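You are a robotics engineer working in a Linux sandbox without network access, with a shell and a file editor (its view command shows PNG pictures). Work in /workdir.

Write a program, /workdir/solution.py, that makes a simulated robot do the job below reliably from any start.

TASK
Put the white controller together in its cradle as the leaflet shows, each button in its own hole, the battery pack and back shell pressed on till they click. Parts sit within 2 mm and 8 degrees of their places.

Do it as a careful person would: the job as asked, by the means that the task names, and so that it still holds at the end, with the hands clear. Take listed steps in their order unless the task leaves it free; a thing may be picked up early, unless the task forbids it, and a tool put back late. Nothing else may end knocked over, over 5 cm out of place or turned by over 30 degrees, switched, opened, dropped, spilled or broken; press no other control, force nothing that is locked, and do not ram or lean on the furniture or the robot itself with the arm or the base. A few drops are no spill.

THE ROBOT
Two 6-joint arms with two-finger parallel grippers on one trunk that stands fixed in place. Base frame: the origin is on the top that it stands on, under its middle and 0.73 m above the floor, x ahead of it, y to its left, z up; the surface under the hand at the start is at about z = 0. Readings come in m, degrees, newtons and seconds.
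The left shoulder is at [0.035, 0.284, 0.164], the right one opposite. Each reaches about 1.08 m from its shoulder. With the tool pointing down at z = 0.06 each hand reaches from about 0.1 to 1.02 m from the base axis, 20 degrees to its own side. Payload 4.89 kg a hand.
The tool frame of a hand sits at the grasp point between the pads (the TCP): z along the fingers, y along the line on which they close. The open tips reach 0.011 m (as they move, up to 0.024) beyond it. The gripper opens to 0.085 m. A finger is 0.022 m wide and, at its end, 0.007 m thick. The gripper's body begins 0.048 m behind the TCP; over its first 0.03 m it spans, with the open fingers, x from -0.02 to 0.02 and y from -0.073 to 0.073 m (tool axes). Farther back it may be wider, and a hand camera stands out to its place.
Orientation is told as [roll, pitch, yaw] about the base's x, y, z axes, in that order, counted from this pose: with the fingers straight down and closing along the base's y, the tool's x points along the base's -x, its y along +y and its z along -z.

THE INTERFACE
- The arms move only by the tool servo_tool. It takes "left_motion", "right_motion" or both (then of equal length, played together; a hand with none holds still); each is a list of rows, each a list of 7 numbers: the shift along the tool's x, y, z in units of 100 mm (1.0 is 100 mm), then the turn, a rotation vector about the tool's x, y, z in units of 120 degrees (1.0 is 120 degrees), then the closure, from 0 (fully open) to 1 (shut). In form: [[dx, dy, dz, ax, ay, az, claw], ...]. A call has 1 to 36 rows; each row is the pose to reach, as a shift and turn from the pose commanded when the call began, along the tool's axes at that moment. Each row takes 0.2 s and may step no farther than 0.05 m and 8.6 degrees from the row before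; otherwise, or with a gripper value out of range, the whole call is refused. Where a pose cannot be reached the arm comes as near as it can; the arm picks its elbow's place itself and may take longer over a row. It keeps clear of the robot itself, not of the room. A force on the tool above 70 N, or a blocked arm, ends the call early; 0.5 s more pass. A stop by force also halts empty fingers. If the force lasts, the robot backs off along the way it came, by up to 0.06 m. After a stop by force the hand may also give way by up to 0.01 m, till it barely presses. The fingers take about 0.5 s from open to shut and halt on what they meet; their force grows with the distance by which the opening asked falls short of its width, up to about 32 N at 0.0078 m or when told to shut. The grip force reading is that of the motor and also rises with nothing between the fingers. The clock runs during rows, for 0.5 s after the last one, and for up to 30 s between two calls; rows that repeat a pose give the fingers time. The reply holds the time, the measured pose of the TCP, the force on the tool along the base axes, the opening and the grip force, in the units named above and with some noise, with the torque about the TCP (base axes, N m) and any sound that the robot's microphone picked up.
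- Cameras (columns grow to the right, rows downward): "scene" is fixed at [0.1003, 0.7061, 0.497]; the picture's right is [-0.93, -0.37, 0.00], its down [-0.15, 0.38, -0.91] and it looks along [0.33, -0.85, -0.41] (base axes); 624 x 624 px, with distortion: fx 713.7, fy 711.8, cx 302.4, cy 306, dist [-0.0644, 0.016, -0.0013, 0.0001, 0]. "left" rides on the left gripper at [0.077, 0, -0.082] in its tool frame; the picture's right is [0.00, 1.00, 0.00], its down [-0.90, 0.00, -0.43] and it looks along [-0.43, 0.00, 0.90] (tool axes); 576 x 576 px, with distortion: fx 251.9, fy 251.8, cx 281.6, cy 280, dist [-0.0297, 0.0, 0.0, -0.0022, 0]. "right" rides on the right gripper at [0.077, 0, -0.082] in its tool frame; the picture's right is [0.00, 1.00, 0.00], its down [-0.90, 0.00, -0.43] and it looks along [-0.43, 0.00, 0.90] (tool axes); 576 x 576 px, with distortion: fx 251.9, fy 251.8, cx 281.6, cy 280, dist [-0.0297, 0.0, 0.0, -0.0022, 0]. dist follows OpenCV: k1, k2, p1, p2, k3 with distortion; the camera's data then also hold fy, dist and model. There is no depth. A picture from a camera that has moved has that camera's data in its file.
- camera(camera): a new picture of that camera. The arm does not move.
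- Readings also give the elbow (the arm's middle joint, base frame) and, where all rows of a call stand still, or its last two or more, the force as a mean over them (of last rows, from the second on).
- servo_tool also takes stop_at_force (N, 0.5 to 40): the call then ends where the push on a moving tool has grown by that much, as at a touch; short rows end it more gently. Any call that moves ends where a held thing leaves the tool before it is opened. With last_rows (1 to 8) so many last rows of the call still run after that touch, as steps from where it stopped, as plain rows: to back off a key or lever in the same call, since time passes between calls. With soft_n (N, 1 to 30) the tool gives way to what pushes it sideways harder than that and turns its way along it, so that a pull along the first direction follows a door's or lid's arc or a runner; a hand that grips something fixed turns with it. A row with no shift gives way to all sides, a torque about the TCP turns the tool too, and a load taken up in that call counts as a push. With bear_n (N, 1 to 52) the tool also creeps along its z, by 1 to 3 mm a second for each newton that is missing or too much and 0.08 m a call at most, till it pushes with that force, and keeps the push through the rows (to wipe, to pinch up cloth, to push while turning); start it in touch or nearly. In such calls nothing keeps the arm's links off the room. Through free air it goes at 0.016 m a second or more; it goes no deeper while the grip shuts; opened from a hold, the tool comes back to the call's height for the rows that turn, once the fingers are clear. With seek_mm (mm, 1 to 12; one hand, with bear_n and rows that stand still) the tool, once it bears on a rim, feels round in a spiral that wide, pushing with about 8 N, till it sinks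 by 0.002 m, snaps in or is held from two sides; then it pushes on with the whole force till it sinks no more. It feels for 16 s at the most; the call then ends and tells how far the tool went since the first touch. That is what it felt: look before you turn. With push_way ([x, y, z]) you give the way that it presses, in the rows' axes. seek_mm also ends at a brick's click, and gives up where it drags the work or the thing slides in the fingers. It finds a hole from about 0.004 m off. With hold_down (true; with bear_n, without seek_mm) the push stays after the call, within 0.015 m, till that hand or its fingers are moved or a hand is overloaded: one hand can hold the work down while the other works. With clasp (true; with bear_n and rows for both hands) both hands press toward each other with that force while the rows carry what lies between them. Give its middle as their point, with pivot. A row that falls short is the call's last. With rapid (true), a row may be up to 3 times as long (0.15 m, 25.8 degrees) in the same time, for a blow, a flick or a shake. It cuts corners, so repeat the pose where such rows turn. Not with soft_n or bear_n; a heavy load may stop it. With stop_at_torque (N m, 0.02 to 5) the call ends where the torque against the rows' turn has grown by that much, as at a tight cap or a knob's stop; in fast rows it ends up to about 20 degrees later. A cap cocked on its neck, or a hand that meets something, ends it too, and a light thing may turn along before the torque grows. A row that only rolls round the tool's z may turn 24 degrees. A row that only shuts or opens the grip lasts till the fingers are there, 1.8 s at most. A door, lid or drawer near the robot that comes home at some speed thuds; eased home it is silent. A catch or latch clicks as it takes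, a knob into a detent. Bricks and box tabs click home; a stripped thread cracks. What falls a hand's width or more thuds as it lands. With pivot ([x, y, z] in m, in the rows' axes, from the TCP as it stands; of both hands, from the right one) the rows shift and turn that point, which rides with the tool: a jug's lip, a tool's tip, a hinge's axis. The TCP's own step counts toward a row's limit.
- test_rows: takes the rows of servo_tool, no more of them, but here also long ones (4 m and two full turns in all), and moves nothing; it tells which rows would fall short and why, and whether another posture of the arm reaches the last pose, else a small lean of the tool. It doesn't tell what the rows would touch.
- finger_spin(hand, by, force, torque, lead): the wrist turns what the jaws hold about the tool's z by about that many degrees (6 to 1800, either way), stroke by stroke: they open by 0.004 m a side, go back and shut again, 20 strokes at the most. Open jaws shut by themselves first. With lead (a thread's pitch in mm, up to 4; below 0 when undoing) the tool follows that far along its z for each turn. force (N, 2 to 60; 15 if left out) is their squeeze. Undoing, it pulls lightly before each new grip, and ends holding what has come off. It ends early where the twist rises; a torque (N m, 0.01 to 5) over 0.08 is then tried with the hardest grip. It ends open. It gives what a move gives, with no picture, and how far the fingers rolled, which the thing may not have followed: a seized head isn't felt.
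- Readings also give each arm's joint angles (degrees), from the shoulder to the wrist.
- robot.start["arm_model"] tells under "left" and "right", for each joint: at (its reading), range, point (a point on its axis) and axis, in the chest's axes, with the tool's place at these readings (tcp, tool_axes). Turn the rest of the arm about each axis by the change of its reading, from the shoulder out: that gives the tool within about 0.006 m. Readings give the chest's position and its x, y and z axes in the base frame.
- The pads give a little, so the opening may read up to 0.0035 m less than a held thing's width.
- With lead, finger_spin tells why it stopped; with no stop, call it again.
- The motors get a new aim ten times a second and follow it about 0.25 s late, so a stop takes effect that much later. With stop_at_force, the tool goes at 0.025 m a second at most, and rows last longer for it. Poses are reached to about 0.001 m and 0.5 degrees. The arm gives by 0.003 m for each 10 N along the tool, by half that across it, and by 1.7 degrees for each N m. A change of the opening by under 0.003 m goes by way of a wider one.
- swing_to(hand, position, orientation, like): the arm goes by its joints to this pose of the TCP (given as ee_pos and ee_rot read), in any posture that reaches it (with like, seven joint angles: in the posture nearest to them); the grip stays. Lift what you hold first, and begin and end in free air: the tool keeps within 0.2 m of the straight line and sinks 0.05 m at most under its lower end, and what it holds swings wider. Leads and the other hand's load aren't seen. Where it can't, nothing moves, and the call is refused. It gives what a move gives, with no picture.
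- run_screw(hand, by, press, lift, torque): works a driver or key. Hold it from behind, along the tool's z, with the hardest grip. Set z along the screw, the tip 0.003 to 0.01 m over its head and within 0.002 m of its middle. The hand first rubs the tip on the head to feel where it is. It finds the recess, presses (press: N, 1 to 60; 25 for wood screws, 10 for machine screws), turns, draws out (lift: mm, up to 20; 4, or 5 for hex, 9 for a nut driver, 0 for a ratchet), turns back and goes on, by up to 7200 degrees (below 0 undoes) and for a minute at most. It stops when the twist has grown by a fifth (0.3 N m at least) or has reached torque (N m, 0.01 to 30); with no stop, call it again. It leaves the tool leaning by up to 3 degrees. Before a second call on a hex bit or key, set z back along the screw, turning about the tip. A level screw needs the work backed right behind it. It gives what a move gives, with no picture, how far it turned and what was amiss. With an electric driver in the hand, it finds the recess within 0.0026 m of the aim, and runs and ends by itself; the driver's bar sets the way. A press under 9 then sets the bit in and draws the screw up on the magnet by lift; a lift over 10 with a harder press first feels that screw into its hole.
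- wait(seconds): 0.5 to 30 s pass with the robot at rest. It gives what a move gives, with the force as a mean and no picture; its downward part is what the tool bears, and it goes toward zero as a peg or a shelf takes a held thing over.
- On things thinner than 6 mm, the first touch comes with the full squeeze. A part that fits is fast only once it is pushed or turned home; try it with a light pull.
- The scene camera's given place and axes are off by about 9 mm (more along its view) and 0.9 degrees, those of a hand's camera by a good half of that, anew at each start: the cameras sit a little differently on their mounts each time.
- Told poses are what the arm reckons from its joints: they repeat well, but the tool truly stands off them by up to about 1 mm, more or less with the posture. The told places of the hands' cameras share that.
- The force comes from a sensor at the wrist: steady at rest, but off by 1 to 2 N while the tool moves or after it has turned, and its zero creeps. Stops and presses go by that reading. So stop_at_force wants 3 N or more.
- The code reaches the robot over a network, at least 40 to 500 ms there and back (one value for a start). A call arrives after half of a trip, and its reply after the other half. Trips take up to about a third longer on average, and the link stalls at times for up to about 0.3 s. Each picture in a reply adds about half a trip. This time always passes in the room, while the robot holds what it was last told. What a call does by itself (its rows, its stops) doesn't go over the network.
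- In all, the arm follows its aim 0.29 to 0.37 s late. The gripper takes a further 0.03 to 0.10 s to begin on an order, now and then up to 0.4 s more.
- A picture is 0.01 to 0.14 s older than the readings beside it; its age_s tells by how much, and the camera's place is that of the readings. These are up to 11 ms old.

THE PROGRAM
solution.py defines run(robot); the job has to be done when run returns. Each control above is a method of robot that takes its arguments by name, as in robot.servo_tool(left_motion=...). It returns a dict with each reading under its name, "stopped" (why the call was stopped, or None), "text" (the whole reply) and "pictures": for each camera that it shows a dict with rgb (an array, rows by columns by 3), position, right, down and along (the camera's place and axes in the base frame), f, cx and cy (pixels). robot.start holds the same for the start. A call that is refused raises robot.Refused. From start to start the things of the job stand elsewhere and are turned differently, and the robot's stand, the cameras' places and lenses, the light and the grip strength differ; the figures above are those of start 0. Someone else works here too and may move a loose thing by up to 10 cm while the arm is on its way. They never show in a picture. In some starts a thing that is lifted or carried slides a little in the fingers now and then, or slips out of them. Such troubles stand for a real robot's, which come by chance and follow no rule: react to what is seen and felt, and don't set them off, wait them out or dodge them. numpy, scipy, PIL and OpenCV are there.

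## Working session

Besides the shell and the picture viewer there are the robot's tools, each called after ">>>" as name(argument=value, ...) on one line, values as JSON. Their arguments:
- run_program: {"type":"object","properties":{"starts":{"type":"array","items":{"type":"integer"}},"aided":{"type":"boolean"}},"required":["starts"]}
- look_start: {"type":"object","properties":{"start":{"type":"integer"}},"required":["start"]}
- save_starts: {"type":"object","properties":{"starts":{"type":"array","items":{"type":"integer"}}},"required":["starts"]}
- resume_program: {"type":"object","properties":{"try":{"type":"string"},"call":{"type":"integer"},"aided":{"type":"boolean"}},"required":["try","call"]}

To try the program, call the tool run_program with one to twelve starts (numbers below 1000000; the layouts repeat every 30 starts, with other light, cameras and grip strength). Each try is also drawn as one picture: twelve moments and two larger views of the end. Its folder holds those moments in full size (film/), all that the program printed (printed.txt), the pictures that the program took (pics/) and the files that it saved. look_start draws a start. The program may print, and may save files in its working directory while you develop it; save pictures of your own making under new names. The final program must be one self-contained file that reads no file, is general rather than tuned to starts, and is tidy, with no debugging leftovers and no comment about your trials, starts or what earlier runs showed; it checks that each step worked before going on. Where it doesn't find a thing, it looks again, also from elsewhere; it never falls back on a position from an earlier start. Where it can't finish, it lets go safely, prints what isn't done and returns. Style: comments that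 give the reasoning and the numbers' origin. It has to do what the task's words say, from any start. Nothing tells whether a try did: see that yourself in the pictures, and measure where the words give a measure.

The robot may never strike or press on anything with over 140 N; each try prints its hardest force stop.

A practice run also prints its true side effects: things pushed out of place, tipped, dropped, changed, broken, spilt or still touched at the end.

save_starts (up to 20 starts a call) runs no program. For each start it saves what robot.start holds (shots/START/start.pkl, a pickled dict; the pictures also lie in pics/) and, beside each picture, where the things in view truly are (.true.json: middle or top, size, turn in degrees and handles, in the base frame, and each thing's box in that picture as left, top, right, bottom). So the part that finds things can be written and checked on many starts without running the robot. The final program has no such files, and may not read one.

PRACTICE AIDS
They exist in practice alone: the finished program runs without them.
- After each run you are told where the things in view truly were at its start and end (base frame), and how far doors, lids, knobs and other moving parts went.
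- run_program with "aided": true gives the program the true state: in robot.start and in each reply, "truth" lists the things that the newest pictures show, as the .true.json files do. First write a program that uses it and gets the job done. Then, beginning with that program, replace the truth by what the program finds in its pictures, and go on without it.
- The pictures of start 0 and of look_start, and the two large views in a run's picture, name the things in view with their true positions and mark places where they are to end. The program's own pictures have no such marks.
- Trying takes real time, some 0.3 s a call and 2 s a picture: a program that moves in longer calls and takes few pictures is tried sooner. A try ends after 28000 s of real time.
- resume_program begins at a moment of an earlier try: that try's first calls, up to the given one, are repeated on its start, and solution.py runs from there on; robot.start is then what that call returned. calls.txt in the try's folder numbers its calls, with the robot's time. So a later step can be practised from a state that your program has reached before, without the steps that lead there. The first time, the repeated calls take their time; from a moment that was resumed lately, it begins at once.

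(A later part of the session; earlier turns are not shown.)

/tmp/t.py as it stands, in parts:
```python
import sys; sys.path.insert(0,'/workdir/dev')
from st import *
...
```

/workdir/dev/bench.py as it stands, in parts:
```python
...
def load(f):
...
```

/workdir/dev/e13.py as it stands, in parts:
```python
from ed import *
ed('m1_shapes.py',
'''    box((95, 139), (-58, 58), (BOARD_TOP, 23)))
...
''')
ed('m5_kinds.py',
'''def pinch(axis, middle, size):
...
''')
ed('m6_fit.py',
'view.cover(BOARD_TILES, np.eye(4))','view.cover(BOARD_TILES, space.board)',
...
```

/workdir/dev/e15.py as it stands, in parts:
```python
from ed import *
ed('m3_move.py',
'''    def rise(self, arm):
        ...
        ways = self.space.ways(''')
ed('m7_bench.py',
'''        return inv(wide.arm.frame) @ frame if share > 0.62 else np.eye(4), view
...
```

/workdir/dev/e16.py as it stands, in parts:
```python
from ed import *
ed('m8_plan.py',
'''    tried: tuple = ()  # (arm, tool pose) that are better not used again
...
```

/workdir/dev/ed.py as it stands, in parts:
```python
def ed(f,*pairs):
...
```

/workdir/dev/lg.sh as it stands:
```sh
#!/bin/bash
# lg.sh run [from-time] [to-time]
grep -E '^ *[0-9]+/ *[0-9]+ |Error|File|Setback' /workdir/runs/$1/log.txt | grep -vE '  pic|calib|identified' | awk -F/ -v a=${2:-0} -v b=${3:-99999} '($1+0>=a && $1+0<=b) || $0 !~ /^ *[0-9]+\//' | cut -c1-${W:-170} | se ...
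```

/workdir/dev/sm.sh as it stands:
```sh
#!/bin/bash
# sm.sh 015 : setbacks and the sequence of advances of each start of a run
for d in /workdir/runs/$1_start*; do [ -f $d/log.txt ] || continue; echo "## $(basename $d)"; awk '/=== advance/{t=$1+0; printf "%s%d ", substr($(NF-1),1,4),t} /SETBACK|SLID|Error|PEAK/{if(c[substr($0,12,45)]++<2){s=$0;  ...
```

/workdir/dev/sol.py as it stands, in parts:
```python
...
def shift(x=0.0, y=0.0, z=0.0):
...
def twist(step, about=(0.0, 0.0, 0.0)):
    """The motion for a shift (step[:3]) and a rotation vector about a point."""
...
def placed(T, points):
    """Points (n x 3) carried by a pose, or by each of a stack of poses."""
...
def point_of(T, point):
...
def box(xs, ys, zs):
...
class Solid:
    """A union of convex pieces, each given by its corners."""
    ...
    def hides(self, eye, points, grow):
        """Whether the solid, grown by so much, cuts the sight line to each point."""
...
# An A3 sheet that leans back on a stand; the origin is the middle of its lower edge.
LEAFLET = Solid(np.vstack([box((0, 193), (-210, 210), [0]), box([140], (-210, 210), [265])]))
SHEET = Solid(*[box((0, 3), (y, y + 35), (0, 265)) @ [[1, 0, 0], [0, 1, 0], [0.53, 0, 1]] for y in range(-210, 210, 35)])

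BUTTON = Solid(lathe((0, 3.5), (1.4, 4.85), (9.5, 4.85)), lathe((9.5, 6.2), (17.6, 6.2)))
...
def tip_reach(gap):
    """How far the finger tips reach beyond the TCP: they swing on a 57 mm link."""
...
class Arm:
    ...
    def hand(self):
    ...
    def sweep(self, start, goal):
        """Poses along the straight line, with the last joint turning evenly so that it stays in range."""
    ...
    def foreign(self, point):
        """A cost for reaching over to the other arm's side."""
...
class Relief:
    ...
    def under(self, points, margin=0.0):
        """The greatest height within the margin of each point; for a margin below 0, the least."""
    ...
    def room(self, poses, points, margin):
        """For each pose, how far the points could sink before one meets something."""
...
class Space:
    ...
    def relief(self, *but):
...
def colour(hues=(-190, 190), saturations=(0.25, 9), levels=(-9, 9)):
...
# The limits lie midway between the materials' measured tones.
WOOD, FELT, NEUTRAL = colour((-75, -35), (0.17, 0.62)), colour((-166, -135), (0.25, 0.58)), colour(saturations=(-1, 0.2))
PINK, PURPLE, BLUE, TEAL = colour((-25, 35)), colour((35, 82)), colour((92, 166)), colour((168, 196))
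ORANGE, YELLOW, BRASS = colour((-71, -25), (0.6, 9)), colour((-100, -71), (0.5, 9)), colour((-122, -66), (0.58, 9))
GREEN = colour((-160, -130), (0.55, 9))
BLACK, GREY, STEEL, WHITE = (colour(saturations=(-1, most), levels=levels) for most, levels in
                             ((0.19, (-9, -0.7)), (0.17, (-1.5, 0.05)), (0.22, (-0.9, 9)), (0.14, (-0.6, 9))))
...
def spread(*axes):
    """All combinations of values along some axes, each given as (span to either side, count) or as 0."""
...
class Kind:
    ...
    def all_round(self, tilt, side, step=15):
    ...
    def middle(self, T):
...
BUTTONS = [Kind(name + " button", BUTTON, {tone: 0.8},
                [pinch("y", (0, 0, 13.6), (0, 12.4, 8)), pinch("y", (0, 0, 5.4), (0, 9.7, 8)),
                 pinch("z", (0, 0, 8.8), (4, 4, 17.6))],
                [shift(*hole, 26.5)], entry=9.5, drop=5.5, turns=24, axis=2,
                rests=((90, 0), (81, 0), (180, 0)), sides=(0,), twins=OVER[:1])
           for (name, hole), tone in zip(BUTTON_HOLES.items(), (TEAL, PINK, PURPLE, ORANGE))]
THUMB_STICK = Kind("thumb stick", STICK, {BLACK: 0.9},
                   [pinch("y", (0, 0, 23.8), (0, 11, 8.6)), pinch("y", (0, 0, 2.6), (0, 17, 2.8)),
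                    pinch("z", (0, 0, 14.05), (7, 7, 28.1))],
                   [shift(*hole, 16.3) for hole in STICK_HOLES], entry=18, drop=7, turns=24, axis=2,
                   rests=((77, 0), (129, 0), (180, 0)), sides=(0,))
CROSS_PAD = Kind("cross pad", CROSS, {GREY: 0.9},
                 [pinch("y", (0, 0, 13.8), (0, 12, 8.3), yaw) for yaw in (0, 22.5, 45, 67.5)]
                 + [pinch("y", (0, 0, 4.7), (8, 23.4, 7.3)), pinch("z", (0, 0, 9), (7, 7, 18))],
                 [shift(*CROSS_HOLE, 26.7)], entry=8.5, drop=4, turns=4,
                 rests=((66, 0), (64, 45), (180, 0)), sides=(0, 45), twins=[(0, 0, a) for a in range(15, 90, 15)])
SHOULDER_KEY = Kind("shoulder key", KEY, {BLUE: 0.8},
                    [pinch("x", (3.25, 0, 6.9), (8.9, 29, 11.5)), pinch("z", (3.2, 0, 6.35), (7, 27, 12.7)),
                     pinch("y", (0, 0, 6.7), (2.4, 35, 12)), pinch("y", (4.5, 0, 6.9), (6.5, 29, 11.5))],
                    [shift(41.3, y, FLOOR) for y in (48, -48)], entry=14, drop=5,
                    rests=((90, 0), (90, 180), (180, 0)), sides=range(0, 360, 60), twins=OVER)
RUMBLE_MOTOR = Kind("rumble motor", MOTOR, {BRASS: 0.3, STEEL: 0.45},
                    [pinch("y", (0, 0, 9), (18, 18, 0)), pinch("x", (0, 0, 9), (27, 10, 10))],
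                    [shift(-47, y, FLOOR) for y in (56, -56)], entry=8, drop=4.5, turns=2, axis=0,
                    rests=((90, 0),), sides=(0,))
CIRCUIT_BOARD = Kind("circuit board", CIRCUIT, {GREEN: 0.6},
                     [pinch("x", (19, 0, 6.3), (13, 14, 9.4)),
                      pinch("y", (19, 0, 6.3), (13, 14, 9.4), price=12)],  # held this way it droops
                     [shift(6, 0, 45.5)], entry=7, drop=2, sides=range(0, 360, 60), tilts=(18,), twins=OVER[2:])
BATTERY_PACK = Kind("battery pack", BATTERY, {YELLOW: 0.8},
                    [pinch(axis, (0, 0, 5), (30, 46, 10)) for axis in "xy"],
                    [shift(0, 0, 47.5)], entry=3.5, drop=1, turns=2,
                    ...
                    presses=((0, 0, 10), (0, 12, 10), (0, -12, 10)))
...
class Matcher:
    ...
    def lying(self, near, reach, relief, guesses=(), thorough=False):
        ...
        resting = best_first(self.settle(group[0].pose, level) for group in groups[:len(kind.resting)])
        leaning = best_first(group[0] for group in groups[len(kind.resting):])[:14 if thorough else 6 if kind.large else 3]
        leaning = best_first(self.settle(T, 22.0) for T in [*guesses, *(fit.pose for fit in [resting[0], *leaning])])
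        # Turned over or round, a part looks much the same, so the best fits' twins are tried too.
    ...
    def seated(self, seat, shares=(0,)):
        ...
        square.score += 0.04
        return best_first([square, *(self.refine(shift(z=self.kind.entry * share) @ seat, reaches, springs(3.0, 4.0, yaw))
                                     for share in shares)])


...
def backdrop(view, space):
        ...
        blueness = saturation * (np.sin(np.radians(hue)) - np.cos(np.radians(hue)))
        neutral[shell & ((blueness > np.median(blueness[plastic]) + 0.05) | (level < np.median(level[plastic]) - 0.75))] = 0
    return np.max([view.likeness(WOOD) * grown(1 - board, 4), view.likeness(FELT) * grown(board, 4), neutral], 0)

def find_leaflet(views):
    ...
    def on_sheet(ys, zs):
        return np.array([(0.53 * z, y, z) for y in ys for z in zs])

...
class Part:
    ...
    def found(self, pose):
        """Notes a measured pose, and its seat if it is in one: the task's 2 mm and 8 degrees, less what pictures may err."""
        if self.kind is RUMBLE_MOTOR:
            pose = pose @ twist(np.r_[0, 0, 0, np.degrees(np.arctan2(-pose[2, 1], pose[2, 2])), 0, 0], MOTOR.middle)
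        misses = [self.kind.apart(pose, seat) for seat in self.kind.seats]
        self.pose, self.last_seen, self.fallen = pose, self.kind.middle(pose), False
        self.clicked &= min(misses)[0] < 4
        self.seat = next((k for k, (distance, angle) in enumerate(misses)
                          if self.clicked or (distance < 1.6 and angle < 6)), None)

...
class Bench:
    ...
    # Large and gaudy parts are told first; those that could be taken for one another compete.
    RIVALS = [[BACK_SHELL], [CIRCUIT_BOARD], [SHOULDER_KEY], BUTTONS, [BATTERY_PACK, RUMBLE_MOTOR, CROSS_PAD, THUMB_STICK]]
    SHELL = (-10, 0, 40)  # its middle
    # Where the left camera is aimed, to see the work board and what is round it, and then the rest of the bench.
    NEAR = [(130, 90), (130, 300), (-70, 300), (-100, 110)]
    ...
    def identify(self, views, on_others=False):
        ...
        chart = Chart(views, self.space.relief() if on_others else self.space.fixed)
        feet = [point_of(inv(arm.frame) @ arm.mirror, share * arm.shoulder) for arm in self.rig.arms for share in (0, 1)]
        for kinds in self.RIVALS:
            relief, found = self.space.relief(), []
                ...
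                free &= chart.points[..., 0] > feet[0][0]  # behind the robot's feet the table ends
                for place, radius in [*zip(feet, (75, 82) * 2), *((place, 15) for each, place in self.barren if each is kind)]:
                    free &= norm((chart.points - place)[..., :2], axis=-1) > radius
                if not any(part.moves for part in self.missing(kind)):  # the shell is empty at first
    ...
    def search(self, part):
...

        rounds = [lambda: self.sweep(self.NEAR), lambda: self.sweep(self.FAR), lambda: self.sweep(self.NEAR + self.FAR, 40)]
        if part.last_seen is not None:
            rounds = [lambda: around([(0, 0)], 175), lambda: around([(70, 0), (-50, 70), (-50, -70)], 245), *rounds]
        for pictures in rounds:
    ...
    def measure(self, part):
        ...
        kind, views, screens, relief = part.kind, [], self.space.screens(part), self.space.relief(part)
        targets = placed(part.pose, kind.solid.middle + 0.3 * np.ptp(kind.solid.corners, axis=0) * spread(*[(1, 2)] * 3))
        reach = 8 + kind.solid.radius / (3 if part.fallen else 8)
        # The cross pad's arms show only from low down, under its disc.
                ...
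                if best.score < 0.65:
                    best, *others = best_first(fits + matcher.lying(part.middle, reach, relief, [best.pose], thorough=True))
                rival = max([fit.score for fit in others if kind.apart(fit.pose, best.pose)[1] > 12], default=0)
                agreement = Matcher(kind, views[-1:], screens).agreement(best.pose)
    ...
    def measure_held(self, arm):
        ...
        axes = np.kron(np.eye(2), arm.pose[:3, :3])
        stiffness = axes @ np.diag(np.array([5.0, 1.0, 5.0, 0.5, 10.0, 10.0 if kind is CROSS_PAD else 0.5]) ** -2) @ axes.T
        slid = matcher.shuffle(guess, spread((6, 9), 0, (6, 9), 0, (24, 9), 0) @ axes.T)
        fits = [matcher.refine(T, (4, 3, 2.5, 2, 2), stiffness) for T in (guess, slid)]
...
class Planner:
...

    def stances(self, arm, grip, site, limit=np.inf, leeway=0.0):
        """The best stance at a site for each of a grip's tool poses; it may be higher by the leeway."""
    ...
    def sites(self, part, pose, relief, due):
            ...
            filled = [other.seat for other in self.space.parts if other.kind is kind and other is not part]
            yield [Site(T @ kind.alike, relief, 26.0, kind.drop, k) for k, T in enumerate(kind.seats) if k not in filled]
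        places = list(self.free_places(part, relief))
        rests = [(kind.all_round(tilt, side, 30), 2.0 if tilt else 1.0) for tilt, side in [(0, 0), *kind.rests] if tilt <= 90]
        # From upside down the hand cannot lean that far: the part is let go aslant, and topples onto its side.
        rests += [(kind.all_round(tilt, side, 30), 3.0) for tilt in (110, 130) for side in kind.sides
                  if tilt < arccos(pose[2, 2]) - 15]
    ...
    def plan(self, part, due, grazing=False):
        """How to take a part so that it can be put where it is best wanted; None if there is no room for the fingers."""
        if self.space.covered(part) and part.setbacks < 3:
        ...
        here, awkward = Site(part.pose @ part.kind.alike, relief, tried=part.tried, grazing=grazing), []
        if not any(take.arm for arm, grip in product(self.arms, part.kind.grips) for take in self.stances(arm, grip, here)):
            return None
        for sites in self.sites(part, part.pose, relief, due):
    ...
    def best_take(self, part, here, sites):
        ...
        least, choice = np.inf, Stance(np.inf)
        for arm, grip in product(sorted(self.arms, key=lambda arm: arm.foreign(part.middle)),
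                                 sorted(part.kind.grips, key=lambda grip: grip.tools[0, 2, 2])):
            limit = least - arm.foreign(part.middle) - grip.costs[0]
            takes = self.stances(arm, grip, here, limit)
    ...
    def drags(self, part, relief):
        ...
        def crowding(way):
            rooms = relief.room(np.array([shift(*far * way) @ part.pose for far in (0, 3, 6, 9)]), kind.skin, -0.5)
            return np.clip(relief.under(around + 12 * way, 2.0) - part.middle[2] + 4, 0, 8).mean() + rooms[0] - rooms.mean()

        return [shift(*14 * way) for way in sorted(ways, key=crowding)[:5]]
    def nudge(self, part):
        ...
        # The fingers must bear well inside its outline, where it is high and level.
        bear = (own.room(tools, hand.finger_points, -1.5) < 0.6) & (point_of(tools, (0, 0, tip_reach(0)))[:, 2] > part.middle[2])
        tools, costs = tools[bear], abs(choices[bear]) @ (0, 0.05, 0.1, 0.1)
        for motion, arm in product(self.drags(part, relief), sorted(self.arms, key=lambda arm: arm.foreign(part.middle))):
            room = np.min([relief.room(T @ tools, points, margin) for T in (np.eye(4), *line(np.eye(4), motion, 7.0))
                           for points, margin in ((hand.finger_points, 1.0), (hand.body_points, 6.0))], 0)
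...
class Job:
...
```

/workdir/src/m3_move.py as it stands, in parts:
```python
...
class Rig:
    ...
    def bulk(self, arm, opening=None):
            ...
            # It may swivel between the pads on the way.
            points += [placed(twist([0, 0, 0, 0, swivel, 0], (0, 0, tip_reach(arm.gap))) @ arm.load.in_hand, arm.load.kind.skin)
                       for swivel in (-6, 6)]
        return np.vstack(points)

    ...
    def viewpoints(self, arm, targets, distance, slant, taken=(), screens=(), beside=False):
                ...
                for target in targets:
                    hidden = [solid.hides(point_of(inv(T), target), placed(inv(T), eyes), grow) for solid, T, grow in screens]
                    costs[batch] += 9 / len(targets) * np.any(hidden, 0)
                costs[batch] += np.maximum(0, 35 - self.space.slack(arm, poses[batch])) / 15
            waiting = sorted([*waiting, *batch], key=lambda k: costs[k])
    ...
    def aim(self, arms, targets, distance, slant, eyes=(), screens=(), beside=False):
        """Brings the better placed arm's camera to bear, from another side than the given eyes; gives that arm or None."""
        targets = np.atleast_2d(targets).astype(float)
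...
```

```bash
cat > /tmp/e3.py <<'EOF'
import sys; sys.path.insert(0,'/workdir/dev')
from ed import *
ed('m1_shapes.py',
'''SHEET = Solid(*[box((0, 3), (y, y + 35), (0, 265)) @ [[1, 0, 0], [0, 1, 0], [0.53, 0, 1]] for y in range(-210, 210, 35)])
''','''SHEET = Solid(*[box((0, 3), (y, y + 35), (0, 265)) @ [[1, 0, 0], [0, 1, 0], [LEAN_BACK, 0, 1]]
                for y in range(-210, 210, 35)])
''',
'''LEAFLET = Solid(''','''LEAN_BACK = 140 / 265
LEAFLET = Solid(''')
ed('m3_move.py',
'''            points += [placed(twist([0, 0, 0, 0, swivel, 0], (0, 0, tip_reach(arm.gap))) @ arm.load.in_hand, arm.load.kind.skin)
                       for swivel in (-6, 6)]
''','''            swivels = [twist([0, 0, 0, 0, angle, 0], (0, 0, tip_reach(arm.gap))) for angle in (-6, 6)]
            points += [placed(swivel @ arm.load.in_hand, arm.load.kind.skin) for swivel in swivels]
''',
'''                    hidden = [solid.hides(point_of(inv(T), target), placed(inv(T), eyes), grow) for solid, T, grow in screens]
''','''                    hidden = [solid.hides(point_of(inv(T), target), placed(inv(T), eyes), grow)
                              for solid, T, grow in screens]
''',
'''"""Brings the better placed arm's camera to bear, from another side than the given eyes; gives that arm or None."""''',
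'''"""Brings the better placed camera to bear, from another side than the given eyes; gives its arm or None."""''')
ed('m5_kinds.py',
'''WOOD, FELT, NEUTRAL = colour((-75, -35), (0.17, 0.62)), colour((-166, -135), (0.25, 0.58)), colour(saturations=(-1, 0.2))
''','''WOOD, FELT = colour((-75, -35), (0.17, 0.62)), colour((-166, -135), (0.25, 0.58))
''',
'''GREEN = colour((-160, -130), (0.55, 9))
''','''GREEN, NEUTRAL = colour((-160, -130), (0.55, 9)), colour(saturations=(-1, 0.2))
''')
ed('m6_fit.py',
'''        leaning = best_first(group[0] for group in groups[len(kind.resting):])[:14 if thorough else 6 if kind.large else 3]
''','''        tries = 14 if thorough else 6 if kind.large else 3
        leaning = best_first(group[0] for group in groups[len(kind.resting):])[:tries]
''',
'''        return best_first([square, *(self.refine(shift(z=self.kind.entry * share) @ seat, reaches, springs(3.0, 4.0, yaw))
                                     for share in shares)])
''','''        starts = [shift(z=self.kind.entry * share) @ seat for share in shares]
        return best_first([square, *(self.refine(T, reaches, springs(3.0, 4.0, yaw)) for T in starts)])
''',
'''        neutral[shell & ((blueness > np.median(blueness[plastic]) + 0.05) | (level < np.median(level[plastic]) - 0.75))] = 0
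''','''        bluer, darker = blueness > np.median(blueness[plastic]) + 0.05, level < np.median(level[plastic]) - 0.75
        neutral[shell & (bluer | darker)] = 0
''',
'''[(0.53 * z, y, z)''','''[(LEAN_BACK * z, y, z)''')
ed('m7_bench.py',
'''        """Notes a measured pose, and its seat if it is in one: the task's 2 mm and 8 degrees, less what pictures may err."""
        if self.kind is RUMBLE_MOTOR:
''','''        """Notes a measured pose, and its seat if it is in one."""
        if self.kind is RUMBLE_MOTOR:  # it is round, so whichever side is up counts as its top
''',
'''        self.clicked &= min(misses)[0] < 4
''','''        self.clicked &= min(misses)[0] < 4
        # The task's 2 mm and 8 degrees, less what pictures may err.
''',
'''    RIVALS = [[BACK_SHELL], [CIRCUIT_BOARD], [SHOULDER_KEY], BUTTONS, [BATTERY_PACK, RUMBLE_MOTOR, CROSS_PAD, THUMB_STICK]]
''','''    RIVALS = [[BACK_SHELL], [CIRCUIT_BOARD], [SHOULDER_KEY], BUTTONS,
              [BATTERY_PACK, RUMBLE_MOTOR, CROSS_PAD, THUMB_STICK]]
''',
'''        feet = [point_of(inv(arm.frame) @ arm.mirror, share * arm.shoulder) for arm in self.rig.arms for share in (0, 1)]
''','''        feet = [point_of(inv(arm.frame) @ arm.mirror, at) for arm in self.rig.arms for at in ((0, 0, 0), arm.shoulder)]
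''',
'''                for place, radius in [*zip(feet, (75, 82) * 2), *((place, 15) for each, place in self.barren if each is kind)]:
''','''                barren = [(place, 15) for each, place in self.barren if each is kind]
                for place, radius in [*zip(feet, (75, 82) * 2), *barren]:
''',
'''        rounds = [lambda: self.sweep(self.NEAR), lambda: self.sweep(self.FAR), lambda: self.sweep(self.NEAR + self.FAR, 40)]
''','''        rounds = [lambda: self.sweep(self.NEAR), lambda: self.sweep(self.FAR),
                  lambda: self.sweep(self.NEAR + self.FAR, slant=40)]
''',
'''        targets = placed(part.pose, kind.solid.middle + 0.3 * np.ptp(kind.solid.corners, axis=0) * spread(*[(1, 2)] * 3))
''','''        targets = placed(part.pose, kind.solid.middle + np.ptp(kind.solid.corners, axis=0) * spread(*[(0.3, 2)] * 3))
''',
'''                    best, *others = best_first(fits + matcher.lying(part.middle, reach, relief, [best.pose], thorough=True))
''','''                    fits += matcher.lying(part.middle, reach, relief, [best.pose], thorough=True)
                    best, *others = best_first(fits)
''',
'''        stiffness = axes @ np.diag(np.array([5.0, 1.0, 5.0, 0.5, 10.0, 10.0 if kind is CROSS_PAD else 0.5]) ** -2) @ axes.T
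''','''        play = np.array([5.0, 1.0, 5.0, 0.5, 10.0, 10.0 if kind is CROSS_PAD else 0.5])
        stiffness = axes @ np.diag(play ** -2) @ axes.T
''')
ed('m8_plan.py',
'''            yield [Site(T @ kind.alike, relief, 26.0, kind.drop, k) for k, T in enumerate(kind.seats) if k not in filled]
''','''            yield [Site(seat @ kind.alike, relief, lean=26.0, drop=kind.drop, seat=k)
                   for k, seat in enumerate(kind.seats) if k not in filled]
''',
'''        rests = [(kind.all_round(tilt, side, 30), 2.0 if tilt else 1.0) for tilt, side in [(0, 0), *kind.rests] if tilt <= 90]
''','''        rests = [(kind.all_round(tilt, side, 30), 2.0 if tilt else 1.0) for tilt, side in [(0, 0), *kind.rests]
                 if tilt <= 90]
''',
'''"""How to take a part so that it can be put where it is best wanted; None if there is no room for the fingers."""''',
'''"""How to take a part so that it can be put where it is best wanted; None if the fingers have no room."""''',
'''        if not any(take.arm for arm, grip in product(self.arms, part.kind.grips) for take in self.stances(arm, grip, here)):
''','''        takes = (take for arm, grip in product(self.arms, part.kind.grips) for take in self.stances(arm, grip, here))
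        if not any(take.arm for take in takes):
''',
'''            return np.clip(relief.under(around + 12 * way, 2.0) - part.middle[2] + 4, 0, 8).mean() + rooms[0] - rooms.mean()
''','''            walls = np.clip(relief.under(around + 12 * way, 2.0) - part.middle[2] + 4, 0, 8)
            return walls.mean() + rooms[0] - rooms.mean()
''',
'''        bear = (own.room(tools, hand.finger_points, -1.5) < 0.6) & (point_of(tools, (0, 0, tip_reach(0)))[:, 2] > part.middle[2])
''','''        bear = own.room(tools, hand.finger_points, -1.5) < 0.6
        bear &= point_of(tools, (0, 0, tip_reach(0)))[:, 2] > part.middle[2]
''',
'''        for motion, arm in product(self.drags(part, relief), sorted(self.arms, key=lambda arm: arm.foreign(part.middle))):
''','''        for motion, arm in product(self.drags(part, relief), self.arms_for(part)):
''',
'''        for arm, grip in product(sorted(self.arms, key=lambda arm: arm.foreign(part.middle)),
                                 sorted(part.kind.grips, key=lambda grip: grip.tools[0, 2, 2])):
''','''        for arm, grip in product(self.arms_for(part), sorted(part.kind.grips, key=lambda grip: grip.tools[0, 2, 2])):
''',
'''    def stances(self, arm''','''    def arms_for(self, part):
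        """The arm on the part's side, then the other."""
        return sorted(self.arms, key=lambda arm: arm.foreign(part.middle))

    def stances(self, arm''')
EOF
python /tmp/e3.py; cd /workdir; dev/build.sh dev; awk 'length>120{print FILENAME": "FNR": "length": "$0}' dev/sol.py; python -c "import solution"; cd dev; python /tmp/t.py | tail -4
```

```text
105 0 10.764974591169283 22.0 179.89211514704937 4.855634847539115
105 0 8.768209490476014 20.4 1.4865147775550627 4.641267706268714
105 1 10.75393680836771 20.4 179.89211514704937 4.641267706268714
105 1 9.495960495114568 20.4 1.4865147775550627 4.641267706268714
```

>>> run_program(starts=[49,34,35,40,42,43,46], aided=true)

```text
start 49: the program ran to its end; ended at 827 s after 444 calls; force stops 0; side effects: none; picture: runs/021_start49/film.png
truly, at the start (base frame, m): orange button middle [0.121, -0.095, 0.009], turned -118.0 degrees; teal button middle [0.194, 0.354, 0.023], turned -36.0 degrees; purple button middle [0.312, -0.068, 0.023], turned -161.0 degrees; pink button middle [0.349, 0.079, 0.023], turned 63.0 degrees; thumb stick middle [0.241, 0.188, 0.028], turned 47.0 degrees; thumb stick middle [0.429, 0.154, 0.028], turned -75.0 degrees; cross pad middle [0.443, 0.231, 0.023], turned -99.0 degrees; rumble motor middle [0.179, 0.063, 0.023], turned -7.0 degrees; rumble motor middle [0.135, -0.018, 0.009], turned -128.0 degrees; shoulder key middle [0.247, -0.117, 0.02], turned -54.0 degrees; shoulder key middle [0.457, -0.039, 0.006], turned 117.0 degrees; circuit board middle [0.397, 0.035, 0.029], turned -90.0 degrees; battery pack middle [0.193, -0.117, 0.019], turned 92.0 degrees; back shell middle [0.356, -0.262, 0.026], turned 31.0 degrees; controller leaflet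 middle [0.58, 0.035, 0.133], turned -90.0 degrees; green work board middle [0.305, 0.035, 0.019], turned -90.0 degrees
truly, at the end (base frame, m): shoulder key middle [0.325, -0.012, 0.039], turned -90.0 degrees; shoulder key middle [0.325, 0.083, 0.039], turned -89.0 degrees; back shell middle [0.267, 0.035, 0.058], turned -90.0 degrees; front shell middle [0.267, 0.035, 0.041], turned -90.0 degrees; green work board middle [0.305, 0.035, 0.019], turned -90.0 degrees; controller leaflet middle [0.58, 0.035, 0.133], turned -90.0 degrees
The controller is put together.

start 34: the program ran to its end; ended at 1014 s after 526 calls; force stops 0; side effects: none; picture: runs/021_start34/film.png
truly, at the start (base frame, m): orange button middle [0.479, 0.321, 0.023], turned -150.0 degrees; teal button middle [0.323, 0.316, 0.023], turned 132.0 degrees; pink button middle [0.188, 0.161, 0.009], turned -63.0 degrees; thumb stick middle [0.202, 0.014, 0.014], turned -10.0 degrees; thumb stick middle [0.195, 0.104, 0.014], turned 115.0 degrees; cross pad middle [0.202, 0.235, 0.014], turned 87.0 degrees; rumble motor middle [0.511, 0.124, 0.009], turned -8.0 degrees; rumble motor middle [0.433, 0.354, 0.023], turned -3.0 degrees; shoulder key middle [0.487, -0.086, 0.02], turned -2.0 degrees; shoulder key middle [0.239, 0.011, 0.02], turned 68.0 degrees; circuit board middle [0.447, 0.085, 0.029], turned -90.0 degrees; battery pack middle [0.492, -0.031, 0.019], turned 130.0 degrees; back shell middle [0.225, -0.258, 0.021], turned 162.0 degrees; controller leaflet middle [0.63, 0.085, 0.133], turned -90.0 degrees; front shell middle [0.316, 0.085, 0.041], turned -90.0 degrees; green work board middle [0.355, 0.085, 0.019], turned -90.0 degrees
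truly, at the end (base frame, m): back shell middle [0.317, 0.086, 0.058], turned -89.0 degrees; front shell middle [0.317, 0.086, 0.041], turned -88.0 degrees; green work board middle [0.355, 0.085, 0.019], turned -90.0 degrees; controller leaflet middle [0.63, 0.085, 0.133], turned -90.0 degrees
The controller is put together.

start 35: the program ran to its end; ended at 806 s after 492 calls; force stops 0; side effects: none; picture: runs/021_start35/film.png
truly, at the start (base frame, m): orange button middle [0.321, 0.346, 0.023], turned 5.0 degrees; teal button middle [0.377, 0.136, 0.023], turned -107.0 degrees; purple button middle [0.366, 0.352, 0.023], turned 148.0 degrees; pink button middle [0.338, 0.18, 0.023], turned 30.0 degrees; thumb stick middle [0.237, 0.221, 0.028], turned 88.0 degrees; thumb stick middle [0.461, 0.263, 0.011], turned 102.0 degrees; cross pad middle [0.167, 0.245, 0.023], turned -3.0 degrees; rumble motor middle [0.125, 0.143, 0.009], turned -167.0 degrees; rumble motor middle [0.247, 0.373, 0.009], turned -62.0 degrees; shoulder key middle [0.175, 0.076, 0.02], turned 169.0 degrees; shoulder key middle [0.128, -0.119, 0.006], turned -4.0 degrees; circuit board middle [0.397, 0.035, 0.029], turned -90.0 degrees; battery pack middle [0.301, -0.3, 0.014], turned 118.0 degrees; back shell middle [0.332, -0.17, 0.026], turned -90.0 degrees; controller leaflet middle [0.58, 0.035, 0.133], turned -90.0 degrees; green work board middle [0.305, 0.035, 0.019], turned -90.0 degrees
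truly, at the end (base frame, m): shoulder key middle [0.325, -0.012, 0.039], turned -90.0 degrees; shoulder key middle [0.325, 0.084, 0.039], turned -90.0 degrees; back shell middle [0.267, 0.035, 0.058], turned -90.0 degrees; front shell middle [0.267, 0.035, 0.041], turned -90.0 degrees; green work board middle [0.305, 0.035, 0.019], turned -90.0 degrees; controller leaflet middle [0.58, 0.035, 0.133], turned -90.0 degrees
The controller is put together.

start 40: the program ran to its end; ended at 1017 s after 500 calls; force stops 0; side effects: none; picture: runs/021_start40/film.png
truly, at the start (base frame, m): orange button middle [0.198, -0.116, 0.006], turned -82.0 degrees; teal button middle [0.167, 0.104, 0.009], turned 88.0 degrees; purple button middle [0.193, 0.225, 0.009], turned -120.0 degrees; pink button middle [0.232, -0.059, 0.023], turned -111.0 degrees; thumb stick middle [0.363, 0.117, 0.028], turned 51.0 degrees; thumb stick middle [0.39, 0.271, 0.014], turned 80.0 degrees; cross pad middle [0.428, 0.217, 0.023], turned -128.0 degrees; rumble motor middle [0.523, 0.154, 0.009], turned 8.0 degrees; rumble motor middle [0.184, -0.056, 0.009], turned -5.0 degrees; shoulder key middle [0.193, 0.017, 0.006], turned 119.0 degrees; circuit board middle [0.447, -0.065, 0.029], turned -90.0 degrees; battery pack middle [0.218, -0.274, 0.019], turned -34.0 degrees; back shell middle [0.415, -0.294, 0.026], turned -70.0 degrees; controller leaflet middle [0.625, -0.068, 0.133], turned -91.0 degrees; front shell middle [0.316, -0.065, 0.041], turned -90.0 degrees; green work board middle [0.355, -0.065, 0.019], turned -90.0 degrees
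truly, at the end (base frame, m): back shell middle [0.317, -0.065, 0.058], turned -90.0 degrees; front shell middle [0.317, -0.065, 0.041], turned -89.0 degrees; green work board middle [0.355, -0.065, 0.019], turned -90.0 degrees; controller leaflet middle [0.625, -0.068, 0.133], turned -91.0 degrees
The controller is put together.

start 42: the program ran to its end; ended at 895 s after 528 calls; force stops 0; side effects: none; picture: runs/021_start42/film.png
truly, at the start (base frame, m): orange button middle [0.221, 0.23, 0.023], turned 144.0 degrees; teal button middle [0.103, 0.185, 0.009], turned 143.0 degrees; purple button middle [0.413, -0.018, 0.006], turned -83.0 degrees; pink button middle [0.19, -0.133, 0.023], turned 134.0 degrees; thumb stick middle [0.266, 0.294, 0.028], turned 165.0 degrees; thumb stick middle [0.33, 0.09, 0.028], turned -23.0 degrees; cross pad middle [0.165, 0.257, 0.023], turned 69.0 degrees; rumble motor middle [0.423, 0.13, 0.009], turned -179.0 degrees; rumble motor middle [0.305, -0.13, 0.023], turned -45.0 degrees; shoulder key middle [0.393, -0.204, 0.02], turned 143.0 degrees; shoulder key middle [0.132, 0.02, 0.02], turned -13.0 degrees; circuit board middle [0.347, -0.015, 0.029], turned -90.0 degrees; battery pack middle [0.199, -0.312, 0.019], turned -95.0 degrees; back shell middle [0.316, -0.309, 0.026], turned -7.0 degrees; controller leaflet middle [0.53, -0.015, 0.133], turned -90.0 degrees; green work board middle [0.255, -0.015, 0.019], turned -90.0 degrees
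truly, at the end (base frame, m): shoulder key middle [0.275, 0.034, 0.039], turned -89.0 degrees; shoulder key middle [0.275, -0.062, 0.039], turned -90.0 degrees; back shell middle [0.217, -0.014, 0.058], turned -90.0 degrees; controller leaflet middle [0.53, -0.015, 0.133], turned -90.0 degrees; front shell middle [0.217, -0.014, 0.041], turned -90.0 degrees; green work board middle [0.255, -0.015, 0.019], turned -90.0 degrees
The controller is put together.

start 43: the program ran to its end; ended at 978 s after 520 calls; force stops 0; side effects: none; picture: runs/021_start43/film.png
truly, at the start (base frame, m): orange button middle [0.474, 0.17, 0.023], turned -159.0 degrees; teal button middle [0.322, 0.323, 0.009], turned 35.0 degrees; purple button middle [0.506, 0.163, 0.009], turned -19.0 degrees; pink button middle [0.196, 0.237, 0.009], turned 51.0 degrees; thumb stick middle [0.206, -0.071, 0.014], turned 139.0 degrees; thumb stick middle [0.193, 0.147, 0.014], turned -53.0 degrees; cross pad middle [0.377, 0.325, 0.009], turned -154.0 degrees; rumble motor middle [0.454, 0.267, 0.023], turned 133.0 degrees; rumble motor middle [0.257, 0.325, 0.009], turned 143.0 degrees; shoulder key middle [0.266, -0.028, 0.02], turned 75.0 degrees; shoulder key middle [0.174, 0.026, 0.004], turned -116.0 degrees; circuit board middle [0.447, -0.015, 0.029], turned -90.0 degrees; battery pack middle [0.231, -0.168, 0.019], turned -93.0 degrees; back shell middle [0.376, -0.2, 0.026], turned 89.0 degrees; controller leaflet middle [0.63, -0.015, 0.133], turned -90.0 degrees; front shell middle [0.317, -0.015, 0.041], turned -90.0 degrees
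truly, at the end (base frame, m): shoulder key middle [0.375, -0.063, 0.039], turned -90.0 degrees; back shell middle [0.317, -0.015, 0.058], turned -90.0 degrees; green work board middle [0.355, -0.015, 0.019], turned -90.0 degrees; front shell middle [0.317, -0.015, 0.041], turned -90.0 degrees; controller leaflet middle [0.63, -0.015, 0.133], turned -90.0 degrees
The controller is put together.

start 46: the program ran to its end; ended at 882 s after 507 calls; force stops 0; side effects: none; picture: runs/021_start46/film.png
truly, at the start (base frame, m): orange button middle [0.191, -0.088, 0.009], turned -30.0 degrees; teal button middle [0.288, 0.272, 0.023], turned -153.0 degrees; pink button middle [0.225, 0.181, 0.023], turned 25.0 degrees; thumb stick middle [0.199, 0.124, 0.011], turned -79.0 degrees; thumb stick middle [0.36, 0.222, 0.028], turned 94.0 degrees; cross pad middle [0.481, 0.186, 0.023], turned 121.0 degrees; rumble motor middle [0.47, 0.235, 0.023], turned -96.0 degrees; rumble motor middle [0.303, 0.32, 0.009], turned -177.0 degrees; shoulder key middle [0.201, -0.278, 0.014], turned -19.0 degrees; circuit board middle [0.447, -0.015, 0.029], turned -90.0 degrees; battery pack middle [0.281, -0.161, 0.019], turned -158.0 degrees; back shell middle [0.433, -0.224, 0.026], turned 4.0 degrees; controller leaflet middle [0.63, -0.015, 0.133], turned -90.0 degrees
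truly, at the end (base frame, m): shoulder key middle [0.376, -0.06, 0.039], turned -89.0 degrees; shoulder key middle [0.373, 0.036, 0.039], turned -88.0 degrees; back shell middle [0.317, -0.014, 0.058], turned -88.0 degrees; front shell middle [0.317, -0.014, 0.041], turned -88.0 degrees; green work board middle [0.355, -0.015, 0.019], turned -90.0 degrees; controller leaflet middle [0.63, -0.015, 0.133], turned -90.0 degrees
The controller is put together.
```

```bash
cd /workdir; dev/sm.sh 021; cd dev; python ver.py 021
```

```text
## 021_start34
teal106 pink183 purp226 
    250 !!! SETBACK the purple button no longer lies as it did
purp262 
    272 !!! SETBACK the purple button is not where it was seen
oran303 purp342 thum407 thum458 cros495 cros543 shou593 shou633 
    633 !!! SETBACK no camera can be brought to look at (-92, -85)
shou673 rumb723 rumb768 circ829 batt878 back928 back986 [press] 
   1014 END PEAK MB 623 cpu 169
## 021_start35
teal60 pink126 purp164 oran208 thum251 thum289 thum324 thum359 cros398 
    430 !!! SETBACK the cross pad stopped 6.9 mm above its seat
shou454 shou503 rumb552 rumb589 circ645 batt687 batt725 [press] back749 back785 [press] 
    806 END PEAK MB 572 cpu 119
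## 021_start40
teal70 pink137 purp182 oran232 oran290 oran340 thum389 thum439 cros482 
    527 !!! SETBACK the cross pad has left the fingers
cros582 shou653 shou716 rumb765 rumb811 circ865 batt917 back966 
   1017 END PEAK MB 612 cpu 170
## 021_start42
teal65 pink136 purp178 purp222 purp266 oran310 thum360 thum399 cros438 shou507 shou551 rumb591 rumb623 
    644 !!! SETBACK the rumble motor has left the fingers
rumb661 circ707 
    740 !!! SETBACK the circuit board stopped 6.8 mm above its seat
    751 !!! SETBACK the circuit board stopped 7.0 mm above its seat
batt776 back836 back869 [press] 
    895 END PEAK MB 537 cpu 126
## 021_start43
teal67 pink140 purp195 oran237 thum282 thum323 cros365 shou424 shou477 shou520 shou568 rumb612 rumb652 circ710 batt758 
    784 !!! SETBACK the battery pack has left the fingers
batt804 back866 back912 back948 [press] 
    978 END PEAK MB 549 cpu 127
## 021_start46
teal62 pink125 purp162 oran210 thum271 thum311 thum354 cros400 shou454 shou506 shou550 shou590 rumb637 rumb670 circ721 batt763 batt798 [press] back817 back854 [press] 
    882 END PEAK MB 551 cpu 131
## 021_start49
teal70 pink150 purp197 oran241 thum295 thum345 cros387 shou441 shou485 rumb533 rumb582 circ642 shou692 batt699 batt745 [press] back772 
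    826 END PEAK MB 594 cpu 122
021_start34 14 153 but 0.7/1/0 but 0.5/1/0 but 0.4/1/0 but 1.1/1/0 sti 0.1/0/0 sti 0.7/0/0 pad 0.1/0/0 key 0.6/0/0 key 0.7/0/0 mot 0.6/0/-2 mot 1.5/0/-2 boa 0.5/0/0 pac 0.7/0/0 she 1.4/0/0 snaps 2
021_start35 14 141 but 1.1/0/0 but 0.4/1/0 but 0.4/1/0 but 1.1/0/0 sti 1.1/0/0 sti 1.1/0/0 pad 1.1/0/-1 key 1.0/0/0 key 1.0/0/0 mot 0.6/0/-1 mot 0.6/0/0 boa 0.4/0/0 pac 0.6/0/0 she 1.7/0/0 snaps 2
021_start40 14 152 but 0.7/1/0 but 0.5/1/0 but 0.5/0/0 but 0.7/2/0 sti 0.7/0/0 sti 0.1/0/0 pad 0.6/0/0 key 0.2/0/0 key 0.2/0/0 mot 0.8/157/-1 mot 0.7/1/-1 boa 0.8/0/0 pac 1.0/0/0 she 0.0/0/-1 snaps 2
021_start42 14 150 but 1.1/1/0 but 1.1/1/0 but 1.1/2/0 but 1.1/1/0 sti 0.4/0/0 sti 0.4/0/0 pad 1.2/0/-1 key 1.0/0/0 key 1.0/0/1 mot 0.8/0/0 mot 0.6/90/-1 boa 0.4/0/0 pac 0.6/0/0 she 1.4/0/0 snaps 2
021_start43 14 153 but 1.4/1/0 but 0.4/1/0 but 0.4/1/0 but 0.4/2/0 sti 1.1/0/0 sti 0.4/0/0 pad 0.4/0/1 key 0.0/0/0 key 0.0/0/0 mot 1.8/0/0 mot 0.6/0/-1 boa 0.4/0/0 pac 0.6/0/0 she 1.4/0/0 snaps 2
021_start46 14 150 but 0.7/1/0 but 0.5/1/0 but 0.4/1/0 but 0.4/0/0 sti 1.0/0/0 sti 0.9/0/0 pad 0.1/0/0 key 0.6/0/-1 key 0.3/0/0 mot 0.6/0/-1 mot 0.6/0/-1 boa 1.4/0/0 pac 1.5/0/0 she 1.0/0/0 snaps 2
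021_start49 14 128 but 0.4/1/0 but 0.6/0/0 but 0.6/1/0 but 0.6/1/0 sti 0.6/0/0 sti 1.2/0/0 pad 0.6/0/0 key 1.0/0/0 key 0.0/0/1 mot 1.2/1/0 mot 1.2/1/-1 boa 0.4/0/0 pac 0.6/0/0 she 0.0/0/0 snaps 2
```

```bash
cd /workdir; W=170 dev/lg.sh 021_start43 600 900 | grep "check.*rumble" | tail -6; echo; W=160 dev/lg.sh 021_start34 625 690 | grep -v "gauged\|JUDGE\|check"; echo; W=160 dev/lg.sh 021_start42 707 776 | grep -v "JUDGE\|check.*\(key\|motor\)"; echo;  W=160 dev/lg.sh 021_start43 866 980 | grep -v "JUDGE\|check.*\(key\|motor\)"
```

```text
 758/1245 check score 0.84 doubt 0.13 agree 0.70 rumble motor [-47.2 55.8 41.5] tilt 0 yaw -90 TRUE err [1.3 0.7 0. ] tilt 0 yaw 90.0
 758/1245 check score 0.91 doubt 0.14 agree 0.67 rumble motor [-47. -55.9 41.5] tilt 0 yaw -91 TRUE err [0.9 0.1 0. ] tilt 0 yaw 89.0
 804/1304 check score 0.89 doubt 0.11 agree 0.76 rumble motor [-47.3 55.8 41.6] tilt 0 yaw -91 TRUE err [1.2 0.8 0.1] tilt 0 yaw 90.0
 804/1304 check score 0.92 doubt 0.14 agree 0.68 rumble motor [-47. -55.9 41.5] tilt 0 yaw -91 TRUE err [0.9 0.1 0. ] tilt 0 yaw 89.0
 866/1388 check score 0.88 doubt 0.17 agree 0.66 rumble motor [-47.4 55.8 41.5] tilt 0 yaw -90 TRUE err [1.1 0.7 0. ] tilt 0 yaw 90.0
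 866/1388 check score 0.92 doubt 0.19 agree 0.71 rumble motor [-47.1 -56. 41.6] tilt 0 yaw -90 TRUE err [0.9 0. 0.1] tilt 0 yaw 89.0

 625/1010 lower [-0.24 -0. 0.06 -0.13 -0.29 0.26] [-0.1 0.4 0.1]
 629/1016 lower [ 0.1 0. -0.2 0. 0. 0. ] [ 0.3 -0.7 0.2]
 633/1025 === advance shoulder key
 633/1053 !!! SETBACK no camera can be brought to look at (-92, -85)
 666/1092 === review: rim -0.1 to 0.2
 673/1102 === advance shoulder key
 686/1120 measured 2 score 0.75 rival 0.62 agree 1.00 shoulder key [-90.7 -73.7 19.6] tilt 0 yaw 69 TRUE err [-0.1 0.4 -0.4] tilt 0 yaw 68.0
 686/1120 plan left w 9 costs 1.2 3.2 0.3 open 21 13 lean 0 0 seat 0

 707/1189 gauged right 0.98 [ 0.48 -0.63 -0.21]
 707/1189 check score 0.84 doubt 0.39 agree 0.83 teal button [11.3 59.3 35.6] tilt 1 yaw -89 TRUE err [ 1.3 -0.7 0. ] tilt 1 yaw -135.0
 707/1189 check score 0.88 doubt 0.25 agree 1.00 pink button [-2.4 46. 35.9] tilt 2 yaw -90 TRUE err [ 0.7 -1. 0.3] tilt 1 yaw -146.0
 707/1189 check score 0.90 doubt 0.25 agree 0.94 purple button [11. 33.2 35.8] tilt 1 yaw -90 TRUE err [ 1.1 -0.8 0.2] tilt 1 yaw -160.0
 707/1190 check score 0.94 doubt 0.29 agree 0.74 orange button [24.4 46.5 35.6] tilt 1 yaw -89 TRUE err [ 1.5 -0.4 -0. ] tilt 1 yaw 70.0
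 707/1190 check score 0.98 doubt 0.15 agree 1.00 thumb stick [-12.5 -20.2 31.1] tilt 1 yaw -90 TRUE err [-0.3 -0.2 0.5] tilt 0 yaw 18.0
 707/1190 check score 0.98 doubt 0.16 agree 1.00 thumb stick [-11.9 20. 31. ] tilt 0 yaw -89 TRUE err [ 1.2 -0.1 0.4] tilt 0 yaw -104.0
 707/1190 check score 1.01 doubt 0.15 agree 0.83 cross pad [ 11. -46. 35.8] tilt 0 yaw -90 TRUE err [ 0.2 -1. 0.2] tilt 0 yaw -90.0
 707/1190 === advance circuit board
 714/1202 measured 2 score 0.91 rival 0.71 agree 1.00 circuit board [116.9 -2.8 28.5] tilt 0 yaw -90 TRUE err [ 0.1 0.4 -0. ] tilt 0 yaw -90.0
 714/1203 plan right w 13 costs 0.8 1.3 0.3 open 25 25 lean 0 0 seat 0
 720/1210 recheck score 0.72 agree 1.00 [ 0.1 -0.02]
 723/1213 lower [ 0.06 -0.04 0.2 0.09 0.28 -0.06] [ 0.7 -0.4 0.1]
 724/1215 shut 13.30 13.00 [0.8 0.1 0.6]
 730/1228 gauged right 0.95 [ 0.21 -0.65 0.09]
 730/1228 gauged left 0.95 [ 0.53 -0.58 0.12]
 730/1228 held circuit board [0.88 0.84] doubt 0.11 moved [ 0.64 -0.21 -0.25 -0.13 -0.17 0.62] gap 12.9
 730/1228 held circuit board [ 6.3 -0.1 68.1] tilt 0 yaw -91 TRUE err [ 0.4 -1.1 0.5] tilt 0 yaw -90.0
 734/1232 lower [-0.62 0.56 -0.24 0.27 0.04 0.05] [-0.1 -0.8 -0.4]
 739/1240 stopped right force r7 [-0.3 -0.5 1.1]
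 739/1240 lower [ 0.3 -0.1 5.94 0.1 0. -0. ] [-0.3 -0.5 1.1]
 740/1244 stopped right force r4 [0.2 0.2 1.3]
 740/1244 lower [ 0. -0.5 5.94 0. 0. 0.1 ] [0.2 0.2 1.3]
 740/1244 !!! SETBACK the circuit board stopped 6.8 mm above its seat
 745/1253 gauged right 0.93 [ 0.17 -0.62 0.2 ]
 745/1253 gauged left 0.95 [ 0.5 -0.46 0. ]
 745/1253 held circuit board [0.93 0.89] doubt 0.11 moved [-0.02 0.03 -0.14 0.06 -0.13 0.14] gap 12.9
 745/1253 held circuit board [ 5.6 -0.4 68.4] tilt 0 yaw -90 TRUE err [ 0.8 -0.4 0.8] tilt 1 yaw -89.0
 748/1257 lower [ 0.53 -0.52 0.31 -0.1 -0.03 -0.09] [ 0. -0.3 -0.3]
 750/1260 stopped right force r6 [0.2 0.9 1.3]
 750/1260 lower [ 0.1 0.7 6. 0.1 -0.1 -0.1] [0.2 0.9 1.3]
 751/1263 stopped right force r5 [-0.7 -0.4 1.3]
 751/1263 lower [-0.4 0.2 6. -0. 0.1 -0. ] [-0.7 -0.4 1.3]
 751/1263 !!! SETBACK the circuit board stopped 7.0 mm above its seat
 756/1273 gauged right 0.96 [ 0.13 -0.63 0.01]
 756/1273 gauged left 0.95 [ 0.51 -0.49 -0.01]
 756/1273 held circuit board [0.94 0.9 ] doubt 0.11 moved [-0.1 -0.07 2.92 0.17 0.03 0.12] gap 12.9
 756/1273 held circuit board [ 6.6 0.2 64.8] tilt 0 yaw -90 TRUE err [ 0.7 -0.8 1.2] tilt 1 yaw -90.0
 759/1276 lower [-0.12 -0.36 0.35 -0.13 -0.2 -0.21] [-0.3 0.5 -0.9]
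 761/1282 lower [ 0.2 0.3 0.85 0.1 0. -0.1 ] [-1.7 -0.9 1. ]
 765/1289 gauged right 0.97 [-0.56 -0.6 -0.09]
 765/1289 gauged left 0.93 [-0.48 -0.55 -0.01]
 765/1289 check score 0.85 doubt 0.11 agree 1.00 circuit board [ 5.5 -0.5 51.4] tilt 0 yaw -90 TRUE err [-0.4 -0.5 0.8] tilt 0 yaw -90.0
 770/1296 gauged right 0.99 [-0.38 -0.87 0.05]
 770/1296 === review: rim -0.2 to 0.2
 776/1303 gauged left 0.99 [-0.71 -0.48 0.11]
 776/1303 check score 0.83 doubt 0.11 agree 1.00 circuit board [ 5.4 -0.5 51.3] tilt 0 yaw -90 TRUE err [-0.4 -0.5 0.7] tilt 0 yaw -90.0
 776/1303 === advance battery pack

 866/1387 gauged left 1.00 [-0.51 0.66 0.05]
 866/1388 === advance back shell
 875/1401 measured 2 score 0.91 rival 0.46 agree 1.00 back shell [ 46.2 -185.2 26.1] tilt 0 yaw 89 TRUE err [1.7 0.2 0.6] tilt 0 yaw 89.0
 875/1403 plan right w 40 costs 0.5 1.2 0.3 open 52 52 lean 0 0 seat 0
 881/1409 recheck score 0.87 agree 1.00 [-0.38 -0.09]
 884/1412 lower [ 0.15 -0.13 0.36 0.08 0.07 0.09] [-0.1 -0.7 0.7]
 886/1416 shut 40.00 40.00 [-1.1 -0.9 1. ]
 897/1435 gauged right 0.00 [0. 0. 0.]
 897/1435 gauged right 0.00 [0. 0. 0.]
 897/1435 gauged left 0.60 [-0.58 0.19 0.98]
 897/1435 gauged left 0.59 [-0.57 0.15 0.79]
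 903/1445 held back shell [0.89 0.85] doubt 0.08 moved [-0.07 0.29 0.44 0.43 -0.02 0.02] gap 40.0
 903/1445 held back shell [ 9.2 -204.1 75.3] tilt 0 yaw -90 TRUE err [ 1.8 0.1 -0.2] tilt 0 yaw -90.0
 908/1452 stopped right force r14[-0.4 -0.2 0.9]
 908/1452 lower [ 0.22 0.24 1. -0.48 0.17 -0.06] [-0.4 -0.2 0.9]
 912/1456 === advance back shell
 916/1465 measured 2 score 0.95 rival 0.44 agree 1.00 back shell [ 10.5 -204.4 25.9] tilt 0 yaw -90 TRUE err [ 2.1 -0.2 0.4] tilt 0 yaw -90.0
 916/1466 plan right w 56 costs 1.0 0.3 0.3 open 68 68 lean 0 0 seat 0
 920/1470 recheck score 0.98 agree 1.00 [-0.33 0.02]
 923/1473 lower [ 0.13 -0.56 -0.31 0.13 -0.26 -0.29] [-0.3 -0.1 0. ]
 925/1477 shut 56.00 56.00 [-0.5 -1.6 1.5]
 932/1493 gauged right 0.00 [ 0. -0. -0.]
 932/1493 gauged right 0.00 [ 0. -0. -0.]
 932/1493 gauged left 1.00 [-0.19 -0.37 0.09]
 932/1493 held back shell [0.92 0.88] doubt 0.10 moved [-0.13 -0.21 0.02 -0.38 -0.19 -0.17] gap 56.0
 932/1493 held back shell [-13.6 1.6 77.4] tilt 0 yaw -90 TRUE err [ 0.2 0.7 -0.1] tilt 0 yaw -90.0
 938/1498 lower [-0.36 -0.61 -0.33 -0.08 0.09 0.13] [-0.3 0.1 0.4]
 944/1507 lower [-0.4 0.3 0.87 -0. -0.1 0. ] [-0.9 -0.2 1.9]
 948/1515 gauged right 0.00 [ 0. -0. 0.]
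 948/1515 gauged left 0.00 [-0. 0. 0.]
 948/1515 check score 0.74 doubt 0.12 agree 1.00 back shell [-13.6 -0.1 59. ] tilt 1 yaw -90 TRUE err [0.1 1.1 0.5] tilt 0 yaw -90.0
 948/1515 === advance back shell
 952/1521 gauged right 0.00 [-0. 0. -0.]
 958/1529 gauged right 0.00 [ 0. -0. 0.]
 958/1532 measured 2 score 0.77 rival 0.41 agree 1.00 back shell [-13.1 -0.7 59.3] tilt 0 yaw -90 TRUE err [0.6 0.4 0.8] tilt 0 yaw -90.0
 967/1541 lower [ 0.32 0.24 0.03 0.2 -0.2 -0.04] [ 0.3 -0.1 -0.4]
 969/1547 HEARD heard: snap
 969/1547 press [-5. 0. 23.7] 12 [-2.2 -2.8 12.9] True
 978/1560 END PEAK MB 549 cpu 127
```

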